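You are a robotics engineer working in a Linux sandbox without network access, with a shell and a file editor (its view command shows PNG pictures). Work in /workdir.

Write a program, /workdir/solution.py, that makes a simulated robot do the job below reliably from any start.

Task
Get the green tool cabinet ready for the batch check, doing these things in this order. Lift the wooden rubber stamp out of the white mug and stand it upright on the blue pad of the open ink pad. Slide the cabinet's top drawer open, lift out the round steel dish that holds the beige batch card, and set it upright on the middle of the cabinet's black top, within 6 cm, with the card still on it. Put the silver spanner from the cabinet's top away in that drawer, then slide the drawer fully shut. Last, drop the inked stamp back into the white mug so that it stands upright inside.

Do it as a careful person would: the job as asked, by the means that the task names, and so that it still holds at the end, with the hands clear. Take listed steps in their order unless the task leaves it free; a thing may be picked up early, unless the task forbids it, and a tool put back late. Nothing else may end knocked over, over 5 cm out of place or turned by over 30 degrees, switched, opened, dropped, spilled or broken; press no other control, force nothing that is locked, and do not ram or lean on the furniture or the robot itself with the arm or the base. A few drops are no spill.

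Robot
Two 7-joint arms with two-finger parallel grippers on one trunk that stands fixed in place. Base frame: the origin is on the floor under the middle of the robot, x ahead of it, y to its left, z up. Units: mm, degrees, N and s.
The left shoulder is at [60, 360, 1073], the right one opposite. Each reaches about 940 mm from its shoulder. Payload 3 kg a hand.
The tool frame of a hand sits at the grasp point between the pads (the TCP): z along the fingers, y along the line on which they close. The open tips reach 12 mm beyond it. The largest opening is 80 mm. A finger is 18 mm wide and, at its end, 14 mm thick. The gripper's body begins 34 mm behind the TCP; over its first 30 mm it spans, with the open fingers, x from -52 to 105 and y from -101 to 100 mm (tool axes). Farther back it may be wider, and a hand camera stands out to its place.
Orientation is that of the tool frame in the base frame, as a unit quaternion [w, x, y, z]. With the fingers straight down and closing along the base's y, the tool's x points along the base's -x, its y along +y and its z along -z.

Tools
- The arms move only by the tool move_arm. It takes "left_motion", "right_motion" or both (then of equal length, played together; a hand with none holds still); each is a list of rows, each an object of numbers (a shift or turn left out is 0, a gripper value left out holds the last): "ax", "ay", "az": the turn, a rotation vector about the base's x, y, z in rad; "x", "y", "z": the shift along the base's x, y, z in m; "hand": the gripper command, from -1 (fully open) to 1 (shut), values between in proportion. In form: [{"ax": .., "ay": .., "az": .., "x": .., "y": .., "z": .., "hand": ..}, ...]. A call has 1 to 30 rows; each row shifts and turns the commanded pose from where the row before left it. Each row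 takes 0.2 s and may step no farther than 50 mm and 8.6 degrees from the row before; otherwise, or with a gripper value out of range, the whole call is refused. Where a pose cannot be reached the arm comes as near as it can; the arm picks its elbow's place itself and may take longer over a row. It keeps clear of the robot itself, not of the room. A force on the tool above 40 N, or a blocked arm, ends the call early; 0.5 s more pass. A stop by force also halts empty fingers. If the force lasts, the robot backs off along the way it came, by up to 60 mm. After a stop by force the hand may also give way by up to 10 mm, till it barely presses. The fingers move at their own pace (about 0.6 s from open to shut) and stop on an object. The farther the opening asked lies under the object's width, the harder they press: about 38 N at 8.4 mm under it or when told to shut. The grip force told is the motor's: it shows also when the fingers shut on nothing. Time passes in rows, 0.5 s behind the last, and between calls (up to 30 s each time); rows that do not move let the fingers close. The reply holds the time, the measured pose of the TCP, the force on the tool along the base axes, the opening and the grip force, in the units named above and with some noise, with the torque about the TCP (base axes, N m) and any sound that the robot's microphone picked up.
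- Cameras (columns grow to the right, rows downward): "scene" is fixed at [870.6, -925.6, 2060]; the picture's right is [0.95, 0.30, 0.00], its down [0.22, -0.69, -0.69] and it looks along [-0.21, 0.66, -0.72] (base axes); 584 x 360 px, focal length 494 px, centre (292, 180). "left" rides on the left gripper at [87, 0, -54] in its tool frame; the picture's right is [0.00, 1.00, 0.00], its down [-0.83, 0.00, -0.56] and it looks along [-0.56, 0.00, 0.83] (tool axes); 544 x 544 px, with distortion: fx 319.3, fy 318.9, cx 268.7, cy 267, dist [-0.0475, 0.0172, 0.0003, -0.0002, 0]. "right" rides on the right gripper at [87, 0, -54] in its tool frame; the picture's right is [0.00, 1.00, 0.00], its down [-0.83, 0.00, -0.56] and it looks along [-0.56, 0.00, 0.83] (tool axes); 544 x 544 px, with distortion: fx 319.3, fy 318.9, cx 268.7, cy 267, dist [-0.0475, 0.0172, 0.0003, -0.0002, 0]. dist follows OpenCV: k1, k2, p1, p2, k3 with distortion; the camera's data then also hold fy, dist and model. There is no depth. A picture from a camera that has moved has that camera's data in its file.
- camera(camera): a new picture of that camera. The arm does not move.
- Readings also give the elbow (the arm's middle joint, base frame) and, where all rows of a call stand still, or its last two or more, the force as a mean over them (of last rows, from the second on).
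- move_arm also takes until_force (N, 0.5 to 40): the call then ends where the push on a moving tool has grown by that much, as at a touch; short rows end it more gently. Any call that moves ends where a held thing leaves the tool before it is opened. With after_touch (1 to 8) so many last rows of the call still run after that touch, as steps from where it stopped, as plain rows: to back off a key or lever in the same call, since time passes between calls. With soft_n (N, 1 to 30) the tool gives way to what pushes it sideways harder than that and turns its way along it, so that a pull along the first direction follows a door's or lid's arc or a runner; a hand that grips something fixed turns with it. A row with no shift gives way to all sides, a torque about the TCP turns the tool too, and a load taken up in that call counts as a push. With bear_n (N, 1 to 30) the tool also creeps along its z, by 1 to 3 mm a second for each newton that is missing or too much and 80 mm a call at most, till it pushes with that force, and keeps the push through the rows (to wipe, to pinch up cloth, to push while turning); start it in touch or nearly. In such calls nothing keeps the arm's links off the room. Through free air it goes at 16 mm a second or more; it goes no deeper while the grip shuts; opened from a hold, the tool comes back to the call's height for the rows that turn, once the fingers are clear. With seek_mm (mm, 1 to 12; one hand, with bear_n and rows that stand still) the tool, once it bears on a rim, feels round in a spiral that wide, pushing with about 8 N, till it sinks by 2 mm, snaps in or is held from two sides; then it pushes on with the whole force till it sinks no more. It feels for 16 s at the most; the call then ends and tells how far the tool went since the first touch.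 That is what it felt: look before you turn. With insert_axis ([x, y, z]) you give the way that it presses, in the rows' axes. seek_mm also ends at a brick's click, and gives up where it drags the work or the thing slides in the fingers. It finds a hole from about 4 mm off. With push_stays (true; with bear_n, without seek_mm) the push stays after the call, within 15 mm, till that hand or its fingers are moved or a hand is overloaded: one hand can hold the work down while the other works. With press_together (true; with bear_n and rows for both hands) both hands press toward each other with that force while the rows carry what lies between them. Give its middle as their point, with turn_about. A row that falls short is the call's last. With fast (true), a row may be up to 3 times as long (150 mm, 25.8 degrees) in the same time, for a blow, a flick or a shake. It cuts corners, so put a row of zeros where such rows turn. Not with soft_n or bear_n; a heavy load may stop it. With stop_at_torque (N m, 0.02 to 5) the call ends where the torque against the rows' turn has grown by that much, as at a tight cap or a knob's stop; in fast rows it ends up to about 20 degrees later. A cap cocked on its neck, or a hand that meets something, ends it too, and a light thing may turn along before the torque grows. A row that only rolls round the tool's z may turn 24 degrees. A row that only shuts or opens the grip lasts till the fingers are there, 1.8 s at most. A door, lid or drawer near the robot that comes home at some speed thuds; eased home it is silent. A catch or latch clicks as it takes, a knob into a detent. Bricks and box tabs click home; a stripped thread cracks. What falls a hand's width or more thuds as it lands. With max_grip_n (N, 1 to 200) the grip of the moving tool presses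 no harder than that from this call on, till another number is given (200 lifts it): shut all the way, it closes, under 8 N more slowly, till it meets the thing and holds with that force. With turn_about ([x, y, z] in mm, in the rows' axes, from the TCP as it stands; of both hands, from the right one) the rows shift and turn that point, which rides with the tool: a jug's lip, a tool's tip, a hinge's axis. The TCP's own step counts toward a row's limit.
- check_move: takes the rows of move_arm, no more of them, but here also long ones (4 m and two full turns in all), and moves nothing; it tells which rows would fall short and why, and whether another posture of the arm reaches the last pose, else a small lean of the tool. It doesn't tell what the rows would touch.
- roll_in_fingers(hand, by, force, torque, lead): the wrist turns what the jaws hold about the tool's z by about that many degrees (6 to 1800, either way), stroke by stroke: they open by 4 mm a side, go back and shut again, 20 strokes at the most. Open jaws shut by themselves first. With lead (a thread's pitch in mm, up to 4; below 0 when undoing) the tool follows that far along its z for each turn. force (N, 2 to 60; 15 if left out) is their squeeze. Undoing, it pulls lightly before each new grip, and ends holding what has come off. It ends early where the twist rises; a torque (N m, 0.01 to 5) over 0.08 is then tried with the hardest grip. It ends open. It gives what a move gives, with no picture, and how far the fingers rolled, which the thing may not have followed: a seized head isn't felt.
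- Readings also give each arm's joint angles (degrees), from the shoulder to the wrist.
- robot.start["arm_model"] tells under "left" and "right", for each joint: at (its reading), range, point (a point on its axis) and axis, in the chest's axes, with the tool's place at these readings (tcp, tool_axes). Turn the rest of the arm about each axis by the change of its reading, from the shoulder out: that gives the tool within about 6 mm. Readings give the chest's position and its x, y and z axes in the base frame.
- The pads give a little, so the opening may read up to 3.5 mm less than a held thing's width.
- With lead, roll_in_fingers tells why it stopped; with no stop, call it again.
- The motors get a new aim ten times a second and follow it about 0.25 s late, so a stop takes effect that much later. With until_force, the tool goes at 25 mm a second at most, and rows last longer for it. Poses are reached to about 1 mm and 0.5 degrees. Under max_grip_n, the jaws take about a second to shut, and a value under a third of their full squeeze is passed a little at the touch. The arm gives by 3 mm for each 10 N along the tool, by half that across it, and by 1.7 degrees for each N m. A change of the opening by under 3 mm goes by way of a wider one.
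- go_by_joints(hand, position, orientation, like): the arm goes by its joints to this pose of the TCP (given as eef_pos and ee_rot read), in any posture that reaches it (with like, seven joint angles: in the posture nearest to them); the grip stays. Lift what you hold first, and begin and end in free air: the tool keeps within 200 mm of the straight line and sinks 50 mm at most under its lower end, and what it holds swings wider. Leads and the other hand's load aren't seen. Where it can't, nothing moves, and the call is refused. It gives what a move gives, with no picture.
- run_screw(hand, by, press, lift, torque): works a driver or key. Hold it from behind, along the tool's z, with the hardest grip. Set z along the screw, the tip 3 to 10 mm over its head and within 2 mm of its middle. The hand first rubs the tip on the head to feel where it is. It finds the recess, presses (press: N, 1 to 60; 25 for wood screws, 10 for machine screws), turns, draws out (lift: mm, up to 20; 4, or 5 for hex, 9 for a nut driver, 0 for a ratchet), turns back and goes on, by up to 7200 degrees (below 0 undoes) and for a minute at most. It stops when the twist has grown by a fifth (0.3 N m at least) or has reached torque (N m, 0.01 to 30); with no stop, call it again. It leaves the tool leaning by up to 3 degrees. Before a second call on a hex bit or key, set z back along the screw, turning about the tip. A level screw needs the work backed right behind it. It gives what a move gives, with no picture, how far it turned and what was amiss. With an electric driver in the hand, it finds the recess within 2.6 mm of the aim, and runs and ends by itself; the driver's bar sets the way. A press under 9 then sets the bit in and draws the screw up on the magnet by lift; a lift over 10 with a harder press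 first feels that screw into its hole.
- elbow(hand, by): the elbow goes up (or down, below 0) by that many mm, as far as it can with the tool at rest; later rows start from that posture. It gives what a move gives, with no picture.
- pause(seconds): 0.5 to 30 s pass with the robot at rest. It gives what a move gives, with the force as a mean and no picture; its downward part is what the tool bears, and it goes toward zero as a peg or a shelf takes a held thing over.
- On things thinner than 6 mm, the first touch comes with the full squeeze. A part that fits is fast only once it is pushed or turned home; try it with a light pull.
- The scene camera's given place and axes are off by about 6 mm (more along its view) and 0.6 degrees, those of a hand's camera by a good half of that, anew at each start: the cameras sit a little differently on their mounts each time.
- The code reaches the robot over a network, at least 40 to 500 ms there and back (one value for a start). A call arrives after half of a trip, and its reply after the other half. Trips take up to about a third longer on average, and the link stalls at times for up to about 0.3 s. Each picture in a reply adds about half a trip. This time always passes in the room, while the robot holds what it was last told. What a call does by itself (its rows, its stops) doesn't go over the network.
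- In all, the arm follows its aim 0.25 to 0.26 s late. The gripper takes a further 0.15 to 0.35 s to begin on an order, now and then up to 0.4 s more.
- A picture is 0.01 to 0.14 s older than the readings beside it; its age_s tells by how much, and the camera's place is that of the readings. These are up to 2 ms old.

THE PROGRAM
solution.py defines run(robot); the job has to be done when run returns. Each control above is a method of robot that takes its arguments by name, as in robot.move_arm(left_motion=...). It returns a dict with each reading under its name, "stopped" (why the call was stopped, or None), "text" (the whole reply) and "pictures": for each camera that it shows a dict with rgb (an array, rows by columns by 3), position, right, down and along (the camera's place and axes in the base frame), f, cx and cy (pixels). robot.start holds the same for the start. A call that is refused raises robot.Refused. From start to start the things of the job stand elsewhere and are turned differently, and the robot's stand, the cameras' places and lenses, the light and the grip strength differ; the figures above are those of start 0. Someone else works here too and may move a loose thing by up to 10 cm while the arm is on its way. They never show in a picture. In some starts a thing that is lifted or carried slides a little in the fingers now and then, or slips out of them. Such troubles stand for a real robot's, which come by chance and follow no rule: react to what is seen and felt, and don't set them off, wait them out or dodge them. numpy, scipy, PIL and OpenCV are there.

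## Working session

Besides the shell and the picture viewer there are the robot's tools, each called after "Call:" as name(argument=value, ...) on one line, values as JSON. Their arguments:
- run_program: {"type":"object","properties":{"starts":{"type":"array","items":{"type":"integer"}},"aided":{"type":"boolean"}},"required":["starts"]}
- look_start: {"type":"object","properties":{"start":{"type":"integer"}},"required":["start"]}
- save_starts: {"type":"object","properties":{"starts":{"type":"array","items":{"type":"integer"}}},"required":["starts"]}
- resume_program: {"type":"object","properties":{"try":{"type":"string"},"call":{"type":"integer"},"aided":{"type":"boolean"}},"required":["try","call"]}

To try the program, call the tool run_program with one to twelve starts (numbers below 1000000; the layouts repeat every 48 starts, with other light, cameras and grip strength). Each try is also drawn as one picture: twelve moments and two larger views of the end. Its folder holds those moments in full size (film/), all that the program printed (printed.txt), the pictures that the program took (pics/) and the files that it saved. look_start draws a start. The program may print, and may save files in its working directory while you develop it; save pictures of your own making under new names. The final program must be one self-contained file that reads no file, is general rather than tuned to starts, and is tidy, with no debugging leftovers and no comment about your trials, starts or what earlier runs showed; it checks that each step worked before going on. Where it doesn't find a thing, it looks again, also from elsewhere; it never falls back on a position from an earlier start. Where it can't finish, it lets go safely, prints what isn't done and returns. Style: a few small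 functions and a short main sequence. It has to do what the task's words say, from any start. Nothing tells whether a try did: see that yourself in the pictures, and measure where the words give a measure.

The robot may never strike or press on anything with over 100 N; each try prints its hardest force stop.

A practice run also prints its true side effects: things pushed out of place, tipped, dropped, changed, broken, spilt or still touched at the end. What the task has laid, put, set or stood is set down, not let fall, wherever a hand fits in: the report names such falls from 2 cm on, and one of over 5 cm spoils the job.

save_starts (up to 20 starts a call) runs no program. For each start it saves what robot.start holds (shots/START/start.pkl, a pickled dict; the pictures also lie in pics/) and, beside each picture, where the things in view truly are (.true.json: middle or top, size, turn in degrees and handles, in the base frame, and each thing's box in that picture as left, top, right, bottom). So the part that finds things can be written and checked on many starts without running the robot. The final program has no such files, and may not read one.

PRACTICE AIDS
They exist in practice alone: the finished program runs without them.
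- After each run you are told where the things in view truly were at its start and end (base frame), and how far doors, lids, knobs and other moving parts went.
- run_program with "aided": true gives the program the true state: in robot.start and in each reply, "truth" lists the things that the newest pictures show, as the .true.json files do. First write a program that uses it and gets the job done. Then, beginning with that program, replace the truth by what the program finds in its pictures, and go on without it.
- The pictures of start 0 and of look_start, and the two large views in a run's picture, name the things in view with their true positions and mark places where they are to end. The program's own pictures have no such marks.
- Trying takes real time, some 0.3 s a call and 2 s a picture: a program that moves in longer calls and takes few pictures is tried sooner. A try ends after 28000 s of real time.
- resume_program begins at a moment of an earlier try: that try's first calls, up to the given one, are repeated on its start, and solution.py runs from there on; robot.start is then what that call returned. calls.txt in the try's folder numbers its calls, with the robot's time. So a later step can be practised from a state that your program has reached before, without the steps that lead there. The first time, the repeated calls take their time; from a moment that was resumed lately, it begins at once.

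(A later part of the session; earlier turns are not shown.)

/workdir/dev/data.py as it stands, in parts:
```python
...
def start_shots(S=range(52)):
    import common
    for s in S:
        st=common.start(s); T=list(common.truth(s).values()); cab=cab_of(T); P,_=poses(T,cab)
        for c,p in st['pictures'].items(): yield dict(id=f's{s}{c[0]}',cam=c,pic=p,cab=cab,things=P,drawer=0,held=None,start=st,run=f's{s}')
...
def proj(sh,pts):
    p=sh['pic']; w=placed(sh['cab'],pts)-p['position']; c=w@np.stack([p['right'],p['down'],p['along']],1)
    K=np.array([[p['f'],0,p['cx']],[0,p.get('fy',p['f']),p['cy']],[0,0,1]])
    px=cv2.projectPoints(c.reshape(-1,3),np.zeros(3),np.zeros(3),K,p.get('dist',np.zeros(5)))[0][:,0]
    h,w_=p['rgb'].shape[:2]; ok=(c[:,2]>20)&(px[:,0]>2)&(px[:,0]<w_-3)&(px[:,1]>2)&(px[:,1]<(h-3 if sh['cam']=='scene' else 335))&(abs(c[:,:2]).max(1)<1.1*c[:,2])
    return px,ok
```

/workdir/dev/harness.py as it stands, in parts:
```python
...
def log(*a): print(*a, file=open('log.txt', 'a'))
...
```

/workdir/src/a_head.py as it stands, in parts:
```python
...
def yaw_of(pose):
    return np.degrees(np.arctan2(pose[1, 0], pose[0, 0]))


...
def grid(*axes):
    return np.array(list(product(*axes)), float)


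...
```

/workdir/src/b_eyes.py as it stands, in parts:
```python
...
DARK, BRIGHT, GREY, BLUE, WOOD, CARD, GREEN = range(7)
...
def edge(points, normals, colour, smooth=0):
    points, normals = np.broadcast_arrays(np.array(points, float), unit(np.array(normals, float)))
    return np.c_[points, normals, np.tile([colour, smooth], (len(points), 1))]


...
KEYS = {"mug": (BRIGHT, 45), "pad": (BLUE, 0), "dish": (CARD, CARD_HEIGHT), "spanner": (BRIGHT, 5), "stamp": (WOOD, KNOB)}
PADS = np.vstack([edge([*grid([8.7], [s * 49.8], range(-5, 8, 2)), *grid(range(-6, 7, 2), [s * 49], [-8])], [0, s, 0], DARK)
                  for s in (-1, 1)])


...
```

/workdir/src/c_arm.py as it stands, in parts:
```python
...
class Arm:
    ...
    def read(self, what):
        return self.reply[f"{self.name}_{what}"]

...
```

```bash
cd /workdir && cat src/c_arm.py && cat src/d_plan.py
```

```text
# ----------------------------------------------------------------------------------------- arms

FINGERS = np.vstack([grid([-9, 9], [-27, -20, -13, 13, 20, 27], [11, -6]), grid([-10, 10], [-40, 40], [-26])])
HAND = np.vstack([
    grid([-19, 19], np.linspace(-100, 100, 9), [-34]), grid([-26, 26], np.linspace(-100, 100, 5), [-65, -95]),
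    grid([-52], [-15, 15], [-45, -83]), grid([72, 109], [-15, 15], [-49, -83]), [[45, 0, -76]],
    ring(45, -105, 8), ring(60, -135, 8), ring(48, -170, 8)])
STRETCH = 719                                   # shoulder to wrist with the elbow straight
HIGH = 1220                                     # above this height the hands travel freely


class Arm:
    """One arm, moved by poses in the cabinet's frame."""

    def __init__(self, robot, name, cabinet):
        self.robot, self.name, self.cabinet = robot, name, cabinet
        self.side = 1 if name == "left" else -1
        self.shoulder = placed(np.linalg.inv(cabinet), [[60, 360 * self.side, 1073]])[0]
        self.reply = robot.start
        self.aim = self.pose()
        self.parked = False

    def read(self, what):
        return self.reply[f"{self.name}_{what}"]

    def pose(self):
        return np.linalg.inv(self.cabinet) @ tool_pose(self.reply, self.name)

    def wrist(self, poses):
        """For tool poses: the wrist's place, the reach to spare, and the angle of the last joint."""
        x, z = poses[..., :3, 0], poses[..., :3, 2]
        out = poses[..., :3, 3] - 207 * z - self.shoulder
        across = unit(out - (out * z).sum(-1, keepdims=True) * z)
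        out = out - 88 * across
        roll = np.degrees(np.arctan2(-(x * np.cross(z, across)).sum(-1), -(x * across).sum(-1)))
        return self.shoulder + out, STRETCH - np.linalg.norm(out, axis=-1), (225 - self.side * roll) % 360 - 225

    def slack(self, poses):
        """How far (mm or degrees) the poses are from the limits of the arm."""
        _, spare, roll = self.wrist(poses)
        return np.minimum.reduce([spare, STRETCH - spare - 300, 110 - roll, roll + 200])

    def body(self, poses):
        """Points on the outside of the hand, the wrist and the forearm."""
        wrist = self.wrist(poses)[0]
        back = unit(self.shoulder - wrist)
        aside = unit(np.cross(back, [0, 0, 1]))
        under = [wrist + a * back + b * aside - [0, 0, 58] for a in (0, 70, 140) for b in (-80, -27, 27, 80)]
        return np.concatenate([placed(poses, HAND), np.stack(under, -2)], -2)

    def within_reach(self, pose):
        """The pose, drawn toward the shoulder as far as the reach asks."""
        while self.wrist(pose)[1] < 4:
            pose = shifted(pose, 2 * unit((self.shoulder - pose[:3, 3]) * [1, 1, 0]))
        return pose

    def rows(self, poses, step=45, swing=8):
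        rows, last = [], self.aim
        for pose in poses:
            shift = pose[:3, 3] - last[:3, 3]
            spin = Rotation.from_matrix(pose[:3, :3] @ last[:3, :3].T).as_rotvec()
            count = int(max(np.linalg.norm(shift) / step, np.degrees(np.linalg.norm(spin)) / swing)) + 1
            values = np.r_[self.cabinet[:3, :3] @ shift / 1000, self.cabinet[:3, :3] @ spin] / count
            rows += [dict(zip(("x", "y", "z", "ax", "ay", "az"), values.tolist()))] * count
            last = pose
        return rows

    def can_move(self, *poses):
        rows = self.rows(poses, step=1000, swing=170)
        return "fall short" not in self.robot.check_move(**{self.name + "_motion": rows})["text"]

    def move(self, *poses, step=45, **options):
        """Go through the poses in straight lines; False if the arm stopped or fell short."""
        rows, self.parked = self.rows(poses, step), False
        for first in range(0, len(rows), 30):
            self.reply = self.robot.move_arm(**{self.name + "_motion": rows[first:first + 30]}, **options)
            if self.reply["stopped"] or "out of reach" in self.reply["text"]:
                self.aim = self.pose()
                return False
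        self.aim = poses[-1]
        return True

    def ease_to(self, pose, force):
        """Go the last bit slowly, making up for the arm's own error; returns the way left at a touch."""
        near, self.aim = self.aim, self.pose()
        self.move(near, pose, step=6, until_force=force)
        return gap(self.pose(), pose)

    def grip(self, opening):
        """Set the fingers; returns the width of what they hold."""
        for _ in range(3):
            self.reply = self.robot.move_arm(**{self.name + "_motion": [{"hand": 1 - opening / 40}]})
            if not self.reply["stopped"]:
                break
            self.aim = self.pose()
            self.move(shifted(self.aim, [0, 0, 1]))
        return self.holds()

    def holds(self):
        return self.read("opening") if self.read("finger_force") > 8 else 0

    def in_the_open(self, pose):
        """The pose, kept well off the wall and within reach."""
        return self.within_reach(shifted(pose, [min(WALL - 160 - pose[0, 3], 0), 0, 0]))

    def rise(self):
        if self.aim[2, 3] < HIGH - 1:
            self.move(self.in_the_open(raised(self.aim, HIGH)))

    def fly(self, pose):
        """Take the empty hand to a high pose, and the arm to its plain elbow-up posture."""
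        self.rise()
        pose = self.in_the_open(pose)
        wrist, _, roll = self.wrist(pose)
        out = self.cabinet[:3, :3] @ (wrist - self.shoulder)
        goal = self.cabinet @ pose
        try:
            self.reply = self.robot.go_by_joints(
                hand=self.name, position=goal[:3, 3].tolist(),
                orientation=np.roll(Rotation.from_matrix(goal[:3, :3]).as_quat(), 1).tolist(),
                like=[float(-self.side * np.degrees(np.arctan2(out[1], out[0]))), 20, 0, 80, 0, 80, float(roll)])
        except self.robot.Refused:
            return self.can_move(pose) and self.move(pose)
        self.aim, self.parked = self.pose() if self.reply["stopped"] else pose, False
        return not self.reply["stopped"]

    def park(self):
        if not self.parked:
            azimuth = 25 * self.side - yaw_of(self.cabinet)
            self.parked = self.fly(at(*self.shoulder[:2], 1350, azimuth) @ at(480) @ hand_down())


def tool_pose(reply, hand):
    """A hand's measured pose in the base frame."""
    pose = at(*reply[hand + "_eef_pos"])
    pose[:3, :3] = Rotation.from_quat(np.roll(reply[hand + "_ee_rot"], -1)).as_matrix()
    return pose


# ------------------------------------------------------------------------------------- planning

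class Kind:
    """How a thing is handled: its grips with their costs, its outline, and the fingers' settings."""

    def __init__(self, grips, outline, opening, width, carry):
        self.grips = np.array([grip for grip, _ in grips])
        self.costs = np.array([cost for _, cost in grips], float)
        self.outline, self.opening, self.width, self.carry = outline, opening, width, carry


def tip_depth(lean):
    """How far the lowest corner of a leaning finger lies under the grasp point."""
    return 11 * np.cos(np.radians(lean)) + 9 * np.sin(np.radians(lean))


KINDS = {
    "stamp": Kind([(at(z=KNOB) @ hand_down(azimuth, lean) @ at(-min(lean / 5, 6), 0, -6.5, roll), 0.25 * lean)
                   for azimuth, lean, roll in grid(range(0, 360, 15), range(0, 49, 8), (0, 180))],
                  grid([-31, 0, 31], [-16, 16], [3, 19]), opening=36, width=(24, 33), carry=1052),
    "dish": Kind([(at(yaw=angle) @ at(y=48, z=17) @ turn("x", -16) @ at(z=tip_depth(lean))
                   @ hand_down(azimuth, lean, roll), 0.2 * lean)
                  for angle, azimuth, lean, roll in grid(range(0, 360, 15), (0, 180), (0, 15, 30, 42), (0, 180))
                  if lean or not azimuth],
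                 np.vstack([ring(55, 35), ring(45, 3), grid([-64, 0, 64], [-38, 38], [CARD_HEIGHT])]),
                 opening=24, width=(0.5, 8), carry=1070),
    "spanner": Kind([(at(x=along, z=1 + tip_depth(lean)) @ hand_down(azimuth, lean, roll), 0.2 * abs(along) + 0.4 * lean)
                     for along, azimuth, lean, roll in grid(range(-48, 49, 12), (0, 180), (0, 12, 25), (0, 180))
                     if lean or not azimuth],
                    grid(np.linspace(-87, 87, 7), [-13, 13], [4]), opening=26, width=(6, 16), carry=1070)}
AMPLE = 22                                      # more room than this makes a pose no better


class Room:
    """What is known of the cabinet: where the things are and how far the drawer is out."""

    def __init__(self):
        self.things, self.drawer = {}, 0.0

    def in_mug(self, poses):
        return np.linalg.norm(poses[..., :2, 3] - self.things["mug"][:2, 3], axis=-1) < 25

    def surfaces(self):
        return [box(FACE, -FACE, -340, 340, RAIL, TOP), box(LIP - self.drawer, -FACE, -313, 313, 0, FLOOR),
                box(WALL, 2000, -3000, 3000, 0, 3000)]

    def edges(self):
        """The mat's rim and the drawer's walls."""
        solids = [box(LIP - self.drawer, INSIDE_FRONT - self.drawer, -313, 313, 800, PULL_TOP)]
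        for s in (-1, 1):
            solids += [box(*sorted([s * MAT[0], -s * FACE]), -340, 340, RAIL, RIM),
                       box(FACE, -FACE, *sorted([s * MAT[1], s * 340]), RAIL, RIM),
                       box(INSIDE_FRONT - self.drawer, 0, *sorted([s * INSIDE_SIDE, s * 320]), 800, PULL_TOP)]
        return solids

    def bulk(self, but=()):
        """The things, as upright cylinders."""
        parts = {"mug": [(0, 0, 44, 80), (62, 0, 14, 72)], "stamp": [(0, 0, 16, 78), (0, 0, 35, 20)],
                 "dish": [(0, 0, 56, 35), (0, 0, 74, 15)],
                 "pad": [(x, y, 42, 2) for x in (-22, 22) for y in (0, 72)],
                 "spanner": [(x, 0, 16, 9) for x in range(-72, 73, 24)]}
        return [cylinder(placed(pose, [[x, y, 0]])[0], radius, pose[2, 3] - 20, pose[2, 3] + height)
                for name, pose in self.things.items() if name not in but for x, y, radius, height in parts[name]]

    def obstacles(self, but=()):
        return self.edges() + self.bulk(but)

    def slide(self, to):
        """Note that the drawer, with what lies in it, has moved."""
        for name, pose in self.things.items():
            if pose[2, 3] < RAIL:
                self.things[name] = shifted(pose, [self.drawer - to, 0, 0])
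        self.drawer = to

    def ways(self, name, poses):
        """For each pose of a thing, the shifts that take it up to its carrying height."""
        kind, ways = KINDS[name], np.zeros((len(poses), 4, 3))
        under = placed(poses, kind.outline)[..., 0].max(-1) - FACE + 10
        ways[:, 2:, 0] = -np.where(poses[:, 2, 3] < RAIL, under.clip(0), 0)[:, None]
        ways[:, 1:3, 2] = 24
        ways[:, 2, 2] += 62 * (self.in_mug(poses) & (name == "stamp"))
        ways[:, 3, 2] = kind.carry - poses[:, 2, 3]
        return ways

    def ease(self, arm, name, poses, grips):
        """The least room (to the arm's limits and to the obstacles) with the thing at each of the
        poses in each of the grips, on the whole way up from there."""
        ways = self.ways(name, poses)
        ways = np.concatenate([ways, ways[:, 2:].mean(1, keepdims=True)], 1)
        tools = shifted(np.repeat((poses[:, None] @ grips)[:, :, None], 5, 2), ways[:, None])
        ease = np.minimum(arm.slack(tools[:, :, :3]).min(-1), AMPLE)
        if name == "stamp":
            lean = np.degrees(np.arccos(-tools[:, :, 0, 2, 2].clip(-1, 1)))
            ease = np.where(self.in_mug(poses)[:, None], np.minimum(ease, 26 - 0.45 * lean), ease)
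        tools, good = tools[ease > 0], ease > 0
        body = clearance(arm.body(tools), self.obstacles([name]) + self.surfaces()).min(-1)
        beside = [name, "mug", "pad"] if name == "stamp" else [name]
        fingers = clearance(placed(tools, FINGERS), self.obstacles(beside)).min(-1)
        ease[good] = np.minimum.reduce([ease[good], body, 2 * fingers + 3])
        return ease

    def roomy(self, arms, name):
        return any(self.ease(arm, name, self.things[name][None], KINDS[name].grips).max() > 9 for arm in arms)

    def best_goals(self, arm, name, grips, goals):
        """For each grip: the worth of the best of the goals, and that goal."""
        poses, costs = goals
        ease = self.ease(arm, name, poses, grips)
        worth = np.where(ease > 0, ease, ease - 100) - costs[:, None]
        return worth.max(0), poses[worth.argmax(0)]

    def plan(self, arms, name, goals):
        """The worth, arm and grip of the best way to take a thing to one of the goals."""
        kind, plans = KINDS[name], []
        for arm in arms:
            take = self.ease(arm, name, self.things[name][None], kind.grips)[0]
            good = np.flatnonzero(take > 0)
            if len(good):
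                put = self.best_goals(arm, name, kind.grips[good], goals)[0]
                worth = np.minimum(take[good], put) + 0.2 * (take[good] + put) - kind.costs[good]
                plans.append((worth.max(), arm, kind.grips[good[worth.argmax()]]))
        return max(plans, key=lambda plan: plan[0], default=(-np.inf, None, None))

    def free(self, name, poses, costs, margin):
        """Those of the poses at which the thing touches nothing; a tight place costs more."""
        room = clearance(placed(poses, KINDS[name].outline), self.obstacles([name]))
        costs = costs + (margin - room).clip(0)
        return poses[room > 3], costs[room > 3]

    def on_pad(self):
        shifts = grid((-11, 0, 11), (-6, 0, 6), (-8, 0, 8, 172, 180, 188))
        off = abs(shifts[:, 0]) * 0.5 + abs(shifts[:, 1]) + abs((shifts[:, 2] + 90) % 180 - 90) * 0.7
        return np.array([self.things["pad"] @ at(x, y, 0, yaw) for x, y, yaw in shifts])[off < 12], off[off < 12]

    def into_mug(self):
        return np.array([self.things["mug"] @ at(z=MUG_FLOOR, yaw=yaw) for yaw in range(0, 360, 15)]), np.zeros(24)

    def on_middle(self):
        spots = np.vstack([[[0, 0, 0]], ring(20, count=6), ring(40, count=8)])
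        poses = np.array([at(x, y, TOP, yaw) for x, y, _ in spots for yaw in range(0, 360, 20)])
        return self.free("dish", poses, 0.25 * np.hypot(poses[:, 0, 3], poses[:, 1, 3]), 15)

    def into_drawer(self):
        middle = (INSIDE_FRONT - self.drawer + FACE) / 2
        spots = grid((-45, 0), (-160, -80, 0, 80, 160), (0, 15, 40), range(0, 360, 30))
        poses = np.array([at(middle + x, y, FLOOR + z, yaw) for x, y, z, yaw in spots])
        clear = placed(poses, KINDS["spanner"].outline)[..., 0].max(1) < FACE - 10
        return self.free("spanner", poses[clear], abs(spots[clear, :3]) @ [0.05, 0.01, 0.7], 12)

    def nudges(self, name):
        """Ways to slide a cramped thing with shut fingers: where they come down, and how far they go."""
        pose = self.things[name]
        if name == "dish" and RAIL > pose[2, 3] and pose[0, 3] > FACE - 55:
            yield ([at(pose[0, 3] - 30, pose[1, 3], FLOOR + 19 + tip_depth(lean)) @ hand_down(0, lean, roll)
                    for lean, roll in grid((0, 15, 30, 45), (0, 180))], np.array([FACE - 72 - pose[0, 3], 0, 0]))
        if name == "spanner":
            for side in sorted((pose @ turn("z", 90), pose @ turn("z", -90)), key=lambda side: -clearance(
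                    placed(shifted(pose, 45 * side[:3, 0]), KINDS[name].outline), self.obstacles([name])))[:1]:
                yield ([side @ at(x, 0, 2 + tip_depth(abs(lean))) @ hand_down(0, lean, roll)
                        for x, lean in ((-10, 45), (-7, -45), (-22, 0)) for roll in (0, 180)], 50 * side[:3, 0])

    def halfway(self, arms, name, goals):
        """Free places on the top from which one of the arms can take the thing on to the goals."""
        kind = KINDS[name]
        spots = grid(range(-170, 171, 30), range(-270, 271, 30), [TOP + 5])
        room = clearance(spots[:, None], self.obstacles([name]))
        far = np.max([np.linalg.norm(spots - arm.shoulder, axis=1) for arm in arms], 0)
        spots = spots[np.argsort(far - 2 * room.clip(None, 110) + 1000 * (room < 45))[:6]]
        poses = np.array([at(x, y, TOP, yaw) for x, y, _ in spots for yaw in range(0, 360, 30)])
        onward = np.full(len(poses), -200.0)
        for arm in arms:
            put = self.best_goals(arm, name, kind.grips, goals)[0]
            good = put > -50
            if good.any():
                take = self.ease(arm, name, poses, kind.grips[good])
                worth = np.minimum(np.where(take > 0, take, take - 100), put[good]) - kind.costs[good]
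                onward = np.maximum(onward, worth.max(1))
        return poses, onward.max() - onward
```

```bash
cd /workdir && cat src/e_job.py && cat dev/truth_eyes.py dev/harness.py dev/build_aided.sh dev/data.py dev/cal.py; ls dev runs
```

```text
# ---------------------------------------------------------------------------------------- doing

class Job:
    """The robot's two arms at work on the cabinet."""

    def __init__(self, robot):
        self.robot, self.room = robot, Room()
        self.eyes = Eyes(robot, self.room)
        self.arms = [Arm(robot, name, self.eyes.cabinet) for name in ("left", "right")]

    def make_way_for(self, arm):
        for other in self.arms:
            if other is not arm:
                other.park()

    def find(self, *names):
        """Look afresh for the things, from one place after another."""
        missing = set(names) - self.eyes.look("scene")
        if missing:
            self.make_way_for(None)
            missing -= self.eyes.look("scene")
        if missing:
            raise Failed("I can't find the " + " and the ".join(missing))

    def way(self, arm, name, pose, grip):
        """The hand's poses from a thing's place up to its carrying height."""
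        tools = [shifted(pose @ grip, by) for by in self.room.ways(name, pose[None])[0]]
        return tools[:1] + [arm.within_reach(tool) for tool in tools[1:]]

    def pick(self, arm, name, grip):
        """Take a thing up; False if it wasn't where expected or didn't come along."""
        kind, things = KINDS[name], self.room.things
        expected = things[name]
        above = self.way(arm, name, expected, grip)[-1]
        view = arm.within_reach(shifted(above, -90 * above[:3, 2] * [1, 1, 0]))
        self.make_way_for(arm)
        if not arm.fly(raised(view, HIGH)):
            return False
        arm.grip(kind.opening)
        arm.move(view)
        if name not in self.eyes.look(arm.name) or gap(things[name], expected) > 15:
            return False
        way = self.way(arm, name, things[name], grip)
        if arm.move(*way[:0:-1], step=25) and arm.ease_to(way[0], 4) < 4.5 and kind.width[0] < arm.grip(0) < kind.width[1]:
            if arm.move(*way[1:], step=20) and arm.holds() > kind.width[0]:
                return True
        arm.grip(kind.opening)
        arm.move(way[-1])
        return False

    def carry(self, arm, goal):
        """Take the held thing, level, to a pose: by the way round that the wrist allows."""
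        start, spin = arm.aim, yaw_of(goal @ np.linalg.inv(arm.aim))
        paths = [np.array([shifted(at(*start[:3, 3], angle * t) @ at(*-start[:3, 3]) @ start, t * (goal - start)[:3, 3])
                           for t in np.linspace(0, 1, 2 + int(abs(angle) / 24))])
                 for angle in (spin, spin - 360 * np.sign(spin))]
        path = min(paths, key=lambda poses: abs(np.diff(arm.wrist(poses)[2])).sum())
        return arm.move(*[arm.in_the_open(pose) for pose in path[1:-1]], goal, step=30)

    def put(self, arm, name, grip, goals):
        """Set the held thing down at the best of the goals and take the hand away."""
        kind = KINDS[name]
        for look in (True, False):
            goal = self.room.best_goals(arm, name, grip[None], goals())[1][0]
            way = self.way(arm, name, goal, grip)
            if not self.carry(arm, way[-1]):
                return False
            if look:
                self.eyes.look(arm.name, held=name)
        if not arm.move(way[2], way[1], shifted(way[0], [0, 0, 14]), step=20):
            return False
        arm.ease_to(shifted(way[0], [0, 0, -8]), 3)
        self.room.things[name] = arm.pose() @ np.linalg.inv(grip)
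        arm.grip(kind.opening)
        arm.move(*way[1:], step=25)
        return name in self.eyes.look(arm.name)

    def bring(self, name, goals, done):
        """Move a thing to one of the goals; if need be, first slide it clear or set it down halfway."""
        relayed = nudged = False
        for _ in range(8):
            if done():
                return
            aims = goals
            worth, arm, grip = self.room.plan(self.arms, name, aims())
            log("plan", name, round(worth, 1), arm and arm.name)
            if worth < 10 and not nudged and not self.room.roomy(self.arms, name):
                nudged = True
                for starts, by in self.room.nudges(name):
                    self.shove(np.array(starts), by, self.room.obstacles([name]) + self.room.surfaces())
                    self.find(name)
                continue
            if worth < 8 and not relayed:
                stops = self.room.halfway(self.arms, name, goals())
                detour = self.room.plan(self.arms, name, stops)
                if detour[0] > worth + 5:
                    (worth, arm, grip), aims = detour, lambda: stops
                    log("plan relay", name, round(worth, 1), arm and arm.name)
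            if worth < -50:
                raise Failed(f"the {name} or its place is out of my reach")
            if self.pick(arm, name, grip) and self.put(arm, name, grip, aims):
                relayed = aims is not goals
            else:
                nudged = False
                self.find(name)
        raise Failed(f"the {name} didn't get there")

    def shove(self, starts, by, solids):
        """Set the shut fingers down at the easiest of the poses and slide them; returns how far they went."""
        tools, plans = np.array([shifted(starts, t * by) for t in (0, 0.5, 1)]), []
        for arm, other in (self.arms, self.arms[::-1]):
            body = arm.body(tools)
            free = np.minimum(clearance(body, solids + [cylinder(other.shoulder, 170, 0, 1500)]),
                              clearance(placed(tools, HAND), [cylinder(arm.shoulder, 130, 0, 1500)]))
            ease = np.minimum(arm.slack(tools), 3 * free).min(0).clip(None, 60)
            ease = np.minimum(ease, 10 * clearance(starts[:, None, :3, 3], solids) - 30)
            ease -= abs(starts[:, 1, 3] - starts[:, 1, 3].mean()) / 20
            plans += [(worth, arm, start) for worth, start in zip(ease, starts) if worth > 0]
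        way, length = unit(by), np.linalg.norm(by)
        for worth, arm, start in sorted(plans, key=lambda plan: -plan[0])[:5]:
            log("shove", worth, arm.name, start[:3, 3], start[:3, 2], by)
            self.make_way_for(arm)
            if not arm.fly(raised(start, HIGH)):
                continue
            arm.grip(0)
            if arm.move(shifted(start, [0, 0, 30]), step=25) and arm.ease_to(start, 4) < 6:
                _ = (arm.move(shifted(start, min(24, length / 2) * way), step=3)
                     and arm.move(shifted(start, max(length - 25, length / 2) * way), step=12)
                     and arm.move(shifted(start, by), step=2, until_force=12))
                went = (arm.pose() - start)[:3, 3] @ way
                arm.move(shifted(arm.aim, -8 * way), shifted(arm.aim, -8 * way + [0, 0, 130]), step=25)
                return went
            arm.move(shifted(start, [0, 0, 130]))
        return 0

    def widest(self):
        """How far the drawer can come out before it meets the foot of an arm."""
        widest = TRAVEL
        for x, y, _ in (arm.shoulder for arm in self.arms):
            aside = max(abs(y) - 313, 0)
            if aside < 85:
                widest = min(widest, LIP - x - np.sqrt(85 ** 2 - aside ** 2))
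        return widest

    def pull_ways(self, out):
        """Arms and poses for drawing the shut drawer out: level fingers that pinch the pull."""
        def strain(choice):
            arm, y, azimuth = choice
            wrists = [[LIP - x - 207, y - 3.5 * azimuth, PULL] - arm.shoulder for x in (0, out)]
            return max(abs(np.linalg.norm(wrists, axis=1) - 480)) + 5 * abs(azimuth)

        for arm, y, azimuth in sorted(product(self.arms, range(-250, 251, 50), (0, -15, 15)), key=strain)[:30]:
            roll = 90 if arm.shoulder[1] > y else -90
            way = [at(LIP + x, y, PULL + z) @ hand_down(azimuth, lean, roll) for x, z, lean in
                   [(-45, 200, 45), (-30, 0, 90), (3, 0, 90), (3 - out, 0, 90), (-25 - out, 0, 90), (-25 - out, 200, 45)]]
            if arm.can_move(*way):
                log("pull", arm.name, y, azimuth)
                yield arm, way

    def pull_drawer(self, out):
        self.make_way_for(None)
        for arm, (above, before, start, end, behind, away) in self.pull_ways(out):
            arm.grip(50)
            if arm.move(above, before) and arm.ease_to(start, 5) < 6 and 20 < arm.grip(0) < 28:
                start = arm.pose()
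                arm.move(end, step=18)
                self.room.slide(start[0, 3] - arm.pose()[0, 3])
            arm.grip(50)
            back = arm.aim[:3, 3] - end[:3, 3]
            arm.move(shifted(behind, back), shifted(away, back))
            log("drawer", self.room.drawer)
            if self.room.drawer > out - 15:
                return
            arm.park()
        raise Failed("the drawer doesn't come out")

    def shove_drawer(self, to):
        """Slide the drawer with shut fingers: behind its front to open it, on its pull to shut it."""
        room = self.room
        way, touch, lean = (-1, INSIDE_FRONT + 9, 0) if to > room.drawer else (1, LIP - 15, 22)
        for _ in range(3):
            starts = [at(touch - room.drawer - 15 * way, y, PULL + lean / 3 - 2) @ hand_down(0, lean, roll)
                      for y, roll in grid(range(-240, 241, 40), (0, 180))]
            length = abs(to - room.drawer) + (15 if to else 25)
            went = self.shove(np.array(starts), np.array([way * length, 0, 0]), room.bulk() + room.surfaces()[:1])
            room.slide(room.drawer - way * max(went - 15, 0))
            log("drawer", room.drawer)
            if abs(room.drawer - to) < 8:
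                return
        raise Failed("the drawer doesn't slide all the way")


def ink_stamp(job):
    room = job.room
    job.find("mug", "stamp", "pad", "spanner")
    job.bring("stamp", room.on_pad, lambda: gap(room.things["stamp"], room.things["pad"]) < 18)


def open_drawer(job):
    job.pull_drawer(min(AJAR, job.widest()))
    if job.widest() > job.room.drawer + 8:
        job.shove_drawer(job.widest())
    job.make_way_for(None)
    job.find("dish")


def move_dish(job):
    job.bring("dish", job.room.on_middle, lambda: gap(job.room.things["dish"], at(z=TOP)) < 52)


def stow_spanner(job):
    job.find("spanner")
    job.bring("spanner", job.room.into_drawer, lambda: job.room.things["spanner"][2, 3] < RAIL)


def shut_drawer(job):
    job.shove_drawer(0)


def return_stamp(job):
    job.find("mug", "stamp")
    job.bring("stamp", job.room.into_mug, lambda: job.room.in_mug(job.room.things["stamp"]))


STEPS = [("stand the stamp on the ink pad", ink_stamp), ("open the top drawer", open_drawer),
         ("set the dish on the middle of the top", move_dish), ("put the spanner in the drawer", stow_spanner),
         ("shut the drawer", shut_drawer), ("put the stamp back in the mug", return_stamp)]


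def run(robot):
    job, left = Job(robot), list(STEPS)
    try:
        while left:
            left[0][1](job)
            left.pop(0)
        job.make_way_for(None)
    except (Failed, robot.Refused) as why:
        print(f"Stopped: {why}. Not done:", "; ".join(name for name, _ in left))

class Eyes:
    "development only: reads the true state"
    def __init__(self, robot, room):
        self.robot, self.room = robot, room
        T={t['name']:t for t in robot.start['truth']}
        a=-np.array(T['top tool cabinet drawer']['axis'])
        self.cabinet=at(*T['tool cabinet top']['top'][:2],0,np.degrees(np.arctan2(a[1],a[0])))
        self.take(robot.start['truth'],None)
    def take(self,truth,held):
        seen=set(); N={'rubber stamp':'stamp','enamel mug':'mug','spanner':'spanner','steel parts dish':'dish'}
        for t in truth:
            n=N.get(t['name'])
            if t['name']=='ink pad' and 'top' in t: n='pad'; p=at(*t['top'],t['yaw'])
            elif n is None: continue
            else:
                p=at(*t['centre'][:2],t['foot_top_z'][0]+(2 if n=='spanner' else 0),t['yaw'])
                if n=='mug': p=p@at(-15.5)
                if n=='dish': p=at(*t['centre'][:2],t['foot_top_z'][0],t['yaw'])
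            p=np.linalg.inv(self.cabinet)@p
            if n==held: log('   held',n,p[:3,3],round(yaw_of(p)),'tilt',t.get('tilt')); continue
            old=self.room.things.get(n)
            if old is None or gap(old,p)>1.5 or t.get('tilt',0)>2: log('   truth',n,p[:3,3],round(yaw_of(p)),'tilt',t.get('tilt'),'was',None if old is None else old[:3,3])
            self.room.things[n]=p; seen.add(n)
        return seen
    def look(self,camera,held=None):
        return self.take(self.robot.camera(camera=camera)['truth'],held)



# ---- development harness
import pickle, time
np.set_printoptions(precision=1, suppress=True, linewidth=200)
def log(*a): print(*a, file=open('log.txt', 'a'))
class Spy:
    def __init__(s, robot): s._r=robot; s.start=robot.start; s.Refused=robot.Refused; s.n=0; s.keep(robot.start)
    def keep(s,r):
        if r.get('pictures'): pickle.dump({k:v for k,v in r.items() if k!='text'},open('shot%03d.pkl'%s.n,'wb'))
    def __getattr__(s, name):
        def call(**kw):
            try: r=getattr(s._r,name)(**kw)
            except s.Refused as e: log('REFUSED',name,e); raise
            s.n+=1
            if name=='camera': log('#%d'%s.n,'camera',kw['camera']); s.keep(r); return r
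            if name=='check_move':
                if 'short' in r['text']: log('#%d'%s.n,'check',r['text'][:130])
                return r
            h=kw.get('hand') or ('left' if 'left_motion' in kw else 'right')
            rows=kw.get(h+'_motion',[])
            ex=[l.replace('the force on the tool changed by as much as was asked; the commanded pose now lies on the row\'s line, as far along as the tool got','touch')[:200] for l in r['text'].split('\n') if not l.startswith(('left_','right_','chest','clock','truth','stops so')) and 'joints allow' not in l]
            log('#%d'%s.n,r['clock'],h[0].upper(),name[:4],len(rows),kw.get('until_force',''),np.array(r[h+'_eef_pos']),'F',np.array(r[h+'_wrist_force']),'w',r[h+'_opening'],'q',np.round(r[h+'_joint angles']).astype(int),*ex)
            return r
        return call
_move=Arm.move
def _m(self,*poses,**kw):
    r=_move(self,*poses,**kw); e=self.pose()[:3,3]-poses[-1][:3,3]
    if np.linalg.norm(e)>1.2: log('      off',e,'lean',round(np.degrees(np.arccos(-poses[-1][2,2].clip(-1,1)))))
    return r
Arm.move=_m
_run=run
def run(robot):
    t=time.process_time()
    try: _run(Spy(robot))
    finally: log('cpu',time.process_time()-t)
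cat src/a_head.py dev/truth_eyes.py src/c_arm.py src/d_plan.py src/e_job.py dev/harness.py > solution.py
import sys; sys.path.insert(0,'/workdir/dev')
import pickle,glob,json,re,numpy as np,cv2
exec(open('/workdir/src/a_head.py').read())
N={'rubber stamp':'stamp','enamel mug':'mug','spanner':'spanner','steel parts dish':'dish'}
def cab_of(T):
    T={t['name']:t for t in T}; a=-np.array(T['top tool cabinet drawer']['axis'])
    return at(*T['tool cabinet top']['top'][:2],0,np.degrees(np.arctan2(a[1],a[0])))
def poses(truth,cab):
    out={}; dr=None
    for t in truth:
        n=N.get(t['name'])
        if t['name']=='top tool cabinet drawer': dr=t['now']
        if t['name']=='ink pad' and 'top' in t: n='pad'; p=at(*t['top'],t['yaw'])
        elif n is None: continue
        elif n=='stamp':
            c=np.array(t['centre']); h=np.array(t['handles'][0]); p=at(*c,t['yaw'])
            if t['tilt']>3:
                z=unit(h-c); x=p[:3,0]-z*(z@p[:3,0])
                if abs(t['tilt']-108)<6: x=np.array([0,0,1.])-z*z[2]
                x=unit(x); p[:3,:3]=np.c_[x,np.cross(z,x),z]
            p=p@at(z=-39)
        else:
            p=at(*t['centre'][:2],t['foot_top_z'][0]+(2 if n=='spanner' else 0),t['yaw'])
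            if n=='mug': p=p@at(-15.5)
        out[n]=np.linalg.inv(cab)@p
    return out,dr
def start_shots(S=range(52)):
    import common
    for s in S:
        st=common.start(s); T=list(common.truth(s).values()); cab=cab_of(T); P,_=poses(T,cab)
        for c,p in st['pictures'].items(): yield dict(id=f's{s}{c[0]}',cam=c,pic=p,cab=cab,things=P,drawer=0,held=None,start=st,run=f's{s}')
def run_shots(pat):
    for d in sorted(glob.glob(pat)):
        L=open(d+'/log.txt').read(); fs=sorted(glob.glob(d+'/shot*.pkl')); st=pickle.load(open(fs[0],'rb')); cab=cab_of(st['truth']); known,_=poses(st['truth'],cab); drawer=0
        for f in fs[1:]:
            r=pickle.load(open(f,'rb')); n=int(f[-7:-4]); P,dr=poses(r['truth'],cab)
            m=re.search(r'#%d camera \w+\n(?:   truth.*\n)*   held (\w+)'%n,L)
            dd=re.findall(r'\ndrawer ([-\d.e]+)',L[:L.index('#%d camera'%n)]); drawer=float(dd[-1]) if dd else 0
            prior=dict(known); known.update(P)
            for c,p in r['pictures'].items(): yield dict(id=d.split('/')[-1].replace('start','')+':%d%s'%(n,c[0]),cam=c,pic=p,cab=cab,things=P,prior=prior,drawer=drawer,held=m and m.group(1),start=st,run=d)
def proj(sh,pts):
    p=sh['pic']; w=placed(sh['cab'],pts)-p['position']; c=w@np.stack([p['right'],p['down'],p['along']],1)
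    K=np.array([[p['f'],0,p['cx']],[0,p.get('fy',p['f']),p['cy']],[0,0,1]])
    px=cv2.projectPoints(c.reshape(-1,3),np.zeros(3),np.zeros(3),K,p.get('dist',np.zeros(5)))[0][:,0]
    h,w_=p['rgb'].shape[:2]; ok=(c[:,2]>20)&(px[:,0]>2)&(px[:,0]<w_-3)&(px[:,1]>2)&(px[:,1]<(h-3 if sh['cam']=='scene' else 335))&(abs(c[:,:2]).max(1)<1.1*c[:,2])
    return px,ok
from data import *
exec(open('/workdir/src/b_eyes.py').read()); exec(open('/workdir/src/c_arm.py').read())
def mount(start,hand,PADS=PADS):
    pic=start['pictures'][hand]; tool=tool_pose(start,hand)
    view=View(pic,np.linalg.inv(tool)@camera_pose(pic))
    view.maps=np.array([-np.log(view.rgb.mean(2)+4)],np.float32); allv=np.ones_like(view.clear)
    match=view.matcher(PADS,0.7,np.zeros(3),allv)
    axes=view.pose
    poses=np.array([nudged(np.eye(4),[0,0,0])@axes@at(x,y,z)@np.linalg.inv(axes) for x,y,z in grid(np.arange(-8,8.1,1),np.arange(-8,8.1,1),np.arange(-12,12.1,2))])
    best=poses[match(poses).argmax()]
    f=lambda by: best@axes@at(by[0],by[1],by[2],by[3])@np.linalg.inv(axes)
    by,sc=climb(lambda by:match(f(by)[None])[0],[.5,.5,1,.3])
    return np.linalg.inv(axes)@np.linalg.inv(f(by))@axes,sc
if __name__=='__main__':
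    import common,time
    R=[]; t=time.time()
    for s in range(52):
        st=common.start(s)
        for h in ('left','right'):
            m,sc=mount(st,h); R.append([*m[:3,3],yaw_of(m),sc])
    R=np.array(R); np.set_printoptions(precision=2,suppress=True); print(time.time()-t,R.mean(0),R.std(0),R.min(0),R.max(0),sep='\n'); np.save('/tmp/cal.npy',R); print(R[:6],R[96:102])
dev:
base.py
brief.sh
build_aided.sh
cal.py
col.py
col2.py
common.py
crop.py
data.py
ex1.py
ex2.py
ex3.py
ex4.py
ex5.py
fing.py
geo.py
hand.png
harness.py
m.py
mont.py
mont2.py
offl.py
reach.py
rect.py
scene0.png
scene1.png
scene2.png
scene3.png
shots.py
summ.py
truth_eyes.py
v.png

runs:
004_start4
005_start4
006_start4
007_start0
007_start10
007_start19
007_start23
007_start40
007_start41
007_start47
007_start7
008_start23
008_start29
008_start30
008_start41
009_start4
010_start1
010_start2
010_start3
010_start5
011_start0
011_start18
011_start2
011_start20
011_start29
011_start40
012_start10
012_start18
012_start19
012_start20
012_start24
012_start25
012_start29
012_start31
012_start37
012_start7
```

```bash
cd /workdir && cat dev/m.py dev/common.py dev/shots.py && python3 - <<'E'
import sys; sys.path.insert(0,'dev')
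from data import *
rows=[]
for s in (0,4,10):
    ims=[]
    for sh in start_shots([s]):
        im=sh['pic']['rgb']; h,w=im.shape[:2]
        im=cv2.resize(im,(int(w*360/h),360),interpolation=cv2.INTER_AREA); ims.append(im)
    rows.append(np.hstack(ims))
    print([r.shape for r in ims])
w=max(r.shape[1] for r in rows)
cv2.imwrite('/tmp/v.png',np.vstack([np.pad(r,((0,0),(0,w-r.shape[1]),(0,0))) for r in rows])[...,::-1])
E
```

```text
import sys,cv2,numpy as np
# m.py out cols size files...
out,cols,size=sys.argv[1],int(sys.argv[2]),int(sys.argv[3]); ims=[]
for f in sys.argv[4:]:
    im=cv2.imread(f); k=size/max(im.shape[:2]); im=cv2.resize(im,None,fx=k,fy=k,interpolation=cv2.INTER_AREA if k<1 else cv2.INTER_CUBIC)
    c=np.zeros((size,size,3),np.uint8); c[:im.shape[0],:im.shape[1]]=im[:size,:size]
    cv2.putText(c,f.split('/')[-1][:-4],(4,16),0,0.5,(0,255,255),1); ims.append(c)
while len(ims)%cols: ims.append(np.zeros_like(ims[0]))
cv2.imwrite(out,np.vstack([np.hstack(ims[i:i+cols]) for i in range(0,len(ims),cols)]))
import json,pickle,numpy as np
def truth(s):
    T={}
    for c in ['scene','left','right']:
        for t in json.load(open(f'/workdir/shots/{s}/pics/000_{c}.true.json'))['things']:
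            n=t['name']
            if n=='ink pad' and 'centre' in t: n='ink pad whole'
            T[n]=t
    return T
def start(s): return pickle.load(open(f'/workdir/shots/{s}/start.pkl','rb'))
import pickle,glob,sys,cv2,numpy as np
def shots(d):
    for f in sorted(glob.glob(d+'/shot*.pkl')):
        r=pickle.load(open(f,'rb'))
        for c,p in r['pictures'].items(): yield f,c,p,r
if __name__=='__main__':
    size=int(sys.argv[2]); cols=int(sys.argv[3]); ims=[]
    for d in sys.argv[4:]:
        for f,c,p,r in shots(d):
            if c!='scene':
                im=cv2.resize(p['rgb'][:,:,::-1],(size,size),interpolation=cv2.INTER_AREA); cv2.putText(im,f[-7:-4]+c[0],(2,14),0,.5,(0,255,255)); ims.append(im)
    while len(ims)%cols: ims.append(ims[0]*0)
    cv2.imwrite(sys.argv[1],np.vstack([np.hstack(ims[i:i+cols]) for i in range(0,len(ims),cols)]))
[(360, 584, 3), (360, 360, 3), (360, 360, 3)]
[(360, 584, 3), (360, 360, 3), (360, 360, 3)]
[(360, 584, 3), (360, 360, 3), (360, 360, 3)]
```

View /tmp/v.png

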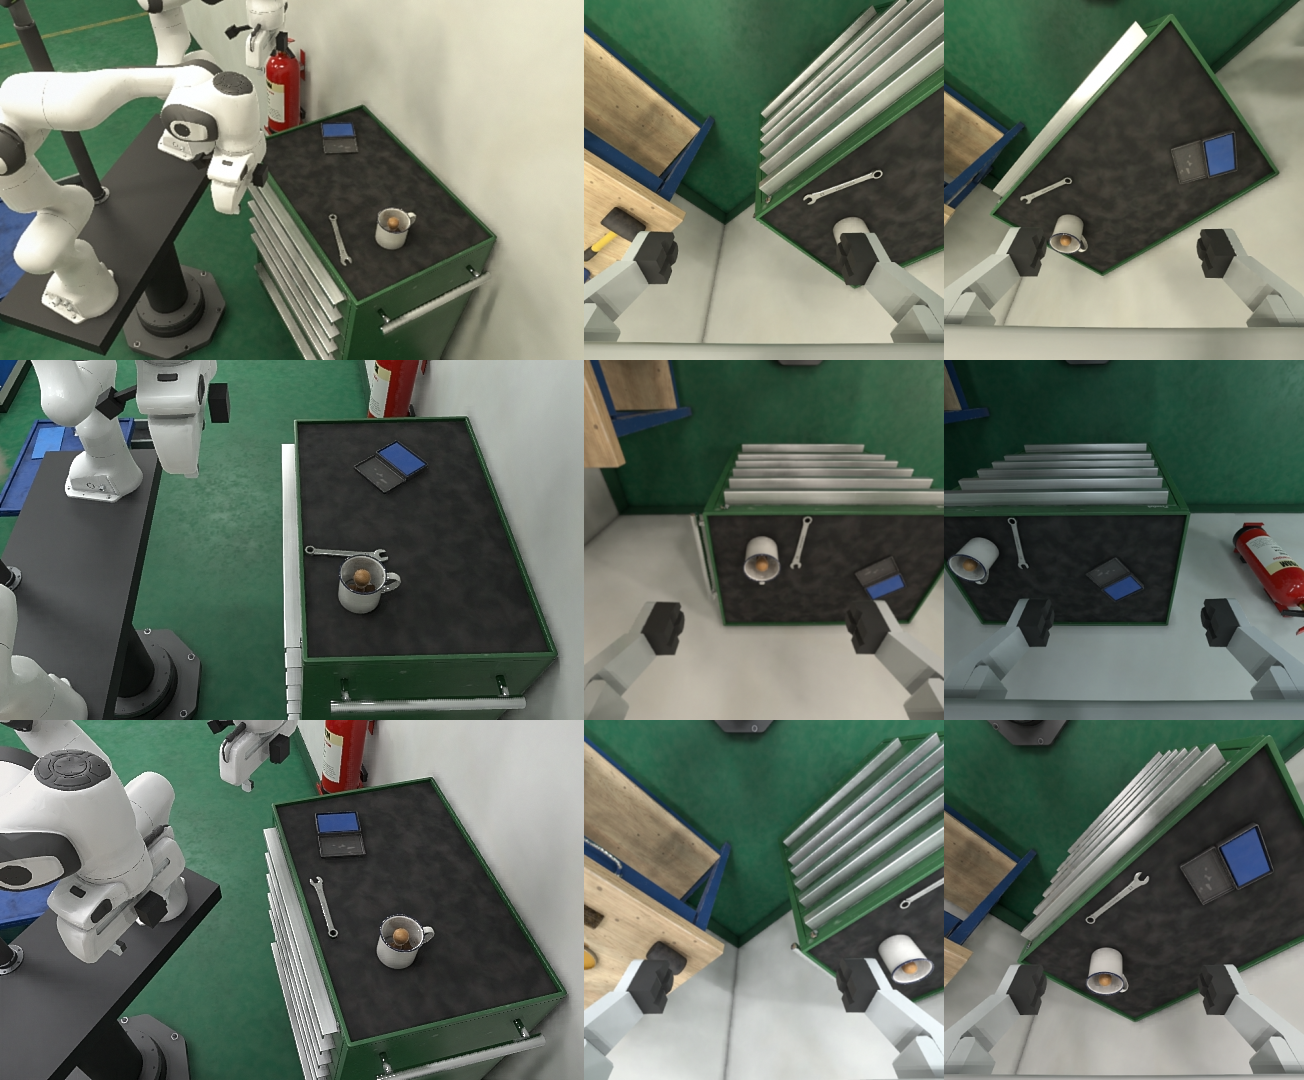

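```bash
cd /workdir && python3 - <<'E'
import sys; sys.path.insert(0,'dev')
from data import *
np.set_printoptions(precision=2,suppress=True,linewidth=200)
R=[];C=[]
for sh in start_shots():
    if sh['cam']=='scene': C.append([*sh['cab'][:2,3],yaw_of(sh['cab'])])
    px,ok=proj(sh,grid(range(-200,201,20),range(-300,301,20),[960]))
    v=sh['pic']['rgb'][px[ok,1].astype(int),px[ok,0].astype(int)].astype(float)
    if ok.sum()>20:
        m=np.median(v,0); l=np.log(m+4); R.append([sh['cam']=='scene',ok.mean(),m.mean(),l[0]-l[2],l[1]-(l[0]+l[2])/2, np.mean(sh['pic']['rgb'].mean(2)<m.mean())])
R=np.array(R);C=np.array(C)
for k in (0,1): print(k,(R[:,0]==k).sum(),np.percentile(R[R[:,0]==k],[0,5,50,95,100],axis=0))
print(C[np.argsort(C[:,2])].round(0).tolist())
E
```

```text
0 104 [[ 0.    0.09 29.   -0.09 -0.01  0.09]
 [ 0.    0.15 34.38 -0.02  0.    0.13]
 [ 0.    0.43 44.75  0.09  0.03  0.19]
 [ 0.    0.66 58.47  0.21  0.05  0.25]
 [ 0.    0.71 65.67  0.25  0.07  0.29]]
1 52 [[ 1.    0.94 32.33 -0.05 -0.01  0.08]
 [ 1.    1.   34.73 -0.03  0.    0.1 ]
 [ 1.    1.   42.17  0.09  0.03  0.15]
 [ 1.    1.   53.3   0.23  0.06  0.25]
 [ 1.    1.   59.67  0.27  0.07  0.26]]
[[818.0, -100.0, 0.0], [868.0, 0.0, 0.0], [818.0, -100.0, 0.0], [818.0, 0.0, 0.0], [818.0, -50.0, 0.0], [818.0, 0.0, 0.0], [918.0, 50.0, 0.0], [818.0, -50.0, 0.0], [818.0, -50.0, 0.0], [918.0, 50.0, 0.0], [818.0, -50.0, 0.0], [868.0, 0.0, 0.0], [818.0, 50.0, 0.0], [918.0, 50.0, 0.0], [818.0, 0.0, 0.0], [818.0, 0.0, 0.0], [818.0, -50.0, 0.0], [818.0, -100.0, 0.0], [868.0, 0.0, 0.0], [868.0, -50.0, 0.0], [818.0, -50.0, 0.0], [818.0, -100.0, 0.0], [818.0, -50.0, 0.0], [818.0, -100.0, 0.0], [868.0, -100.0, 0.0], [818.0, -50.0, 0.0], [818.0, -150.0, 0.0], [868.0, -100.0, 0.0], [818.0, 0.0, 0.0], [818.0, -50.0, 0.0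], [818.0, -50.0, 0.0], [818.0, 50.0, 0.0], [818.0, -50.0, 0.0], [818.0, -100.0, 0.0], [818.0, -100.0, 0.0], [868.0, 0.0, 0.0], [868.0, 0.0, 0.0], [818.0, -100.0, 0.0], [818.0, -100.0, 0.0], [649.0, 578.0, 45.0], [755.0, 119.0, 45.0], [614.0, 543.0, 45.0], [755.0, 119.0, 45.0], [614.0, 543.0, 45.0], [755.0, 472.0, 45.0], [826.0, 119.0, 45.0], [755.0, 472.0, 45.0], [649.0, 578.0, 45.0], [614.0, 614.0, 45.0], [826.0, -23.0, 45.0], [649.0, 508.0, 45.0], [755.0, 119.0, 45.0]]
```

```bash
cd /workdir && python3 - <<'E'
s=open('src/b_eyes.py').read()
s=s.replace('''PADS = np.vstack([edge([*grid([8.7], [s * 49.8], range(-5, 8, 2)), *grid(range(-6, 7, 2), [s * 49], [-8])], [0, s, 0], DARK)
                  for s in (-1, 1)])
''','''PADS = np.vstack([edge([*grid([7.7], [s * 49.8], range(-1, 12, 2)), *grid(range(-7, 6, 2), [s * 49], [-4.5])], [0, s, 0], DARK)
                  for s in (-1, 1)])
''')
open('src/b_eyes.py','w').write(s)
E
sed -i 's/np.arange(-12,12.1,2)/np.arange(-14,14.1,2)/' dev/cal.py && cd dev && python3 cal.py
```

```text
18.435575008392334
[-0.06 -0.   -0.01 -0.03  1.03]
[2.13 2.31 3.75 0.21 0.04]
[-5.63 -5.92 -9.55 -0.52  0.96]
[5.33 5.   8.5  0.61 1.13]
[[-0.73  4.51 -4.65 -0.37  1.02]
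 [ 2.68  3.81  0.57  0.    1.06]
 [-1.68 -0.31  2.68  0.08  1.04]
 [-0.32  2.75 -1.9   0.08  1.05]
 [-0.91 -1.9  -2.83  0.23  1.01]
 [-1.8   2.11 -3.01 -0.08  1.  ]] [[-4.15  3.52 -6.82 -0.42  1.  ]
 [ 1.68  0.87 -3.69 -0.04  1.03]
 [ 5.33 -1.72  0.71  0.26  1.07]
 [-0.52 -1.31  0.06 -0.27  0.99]
 [ 0.85  1.71  1.92 -0.34  1.07]
 [ 3.93 -0.65 -4.57  0.1   1.01]]
```

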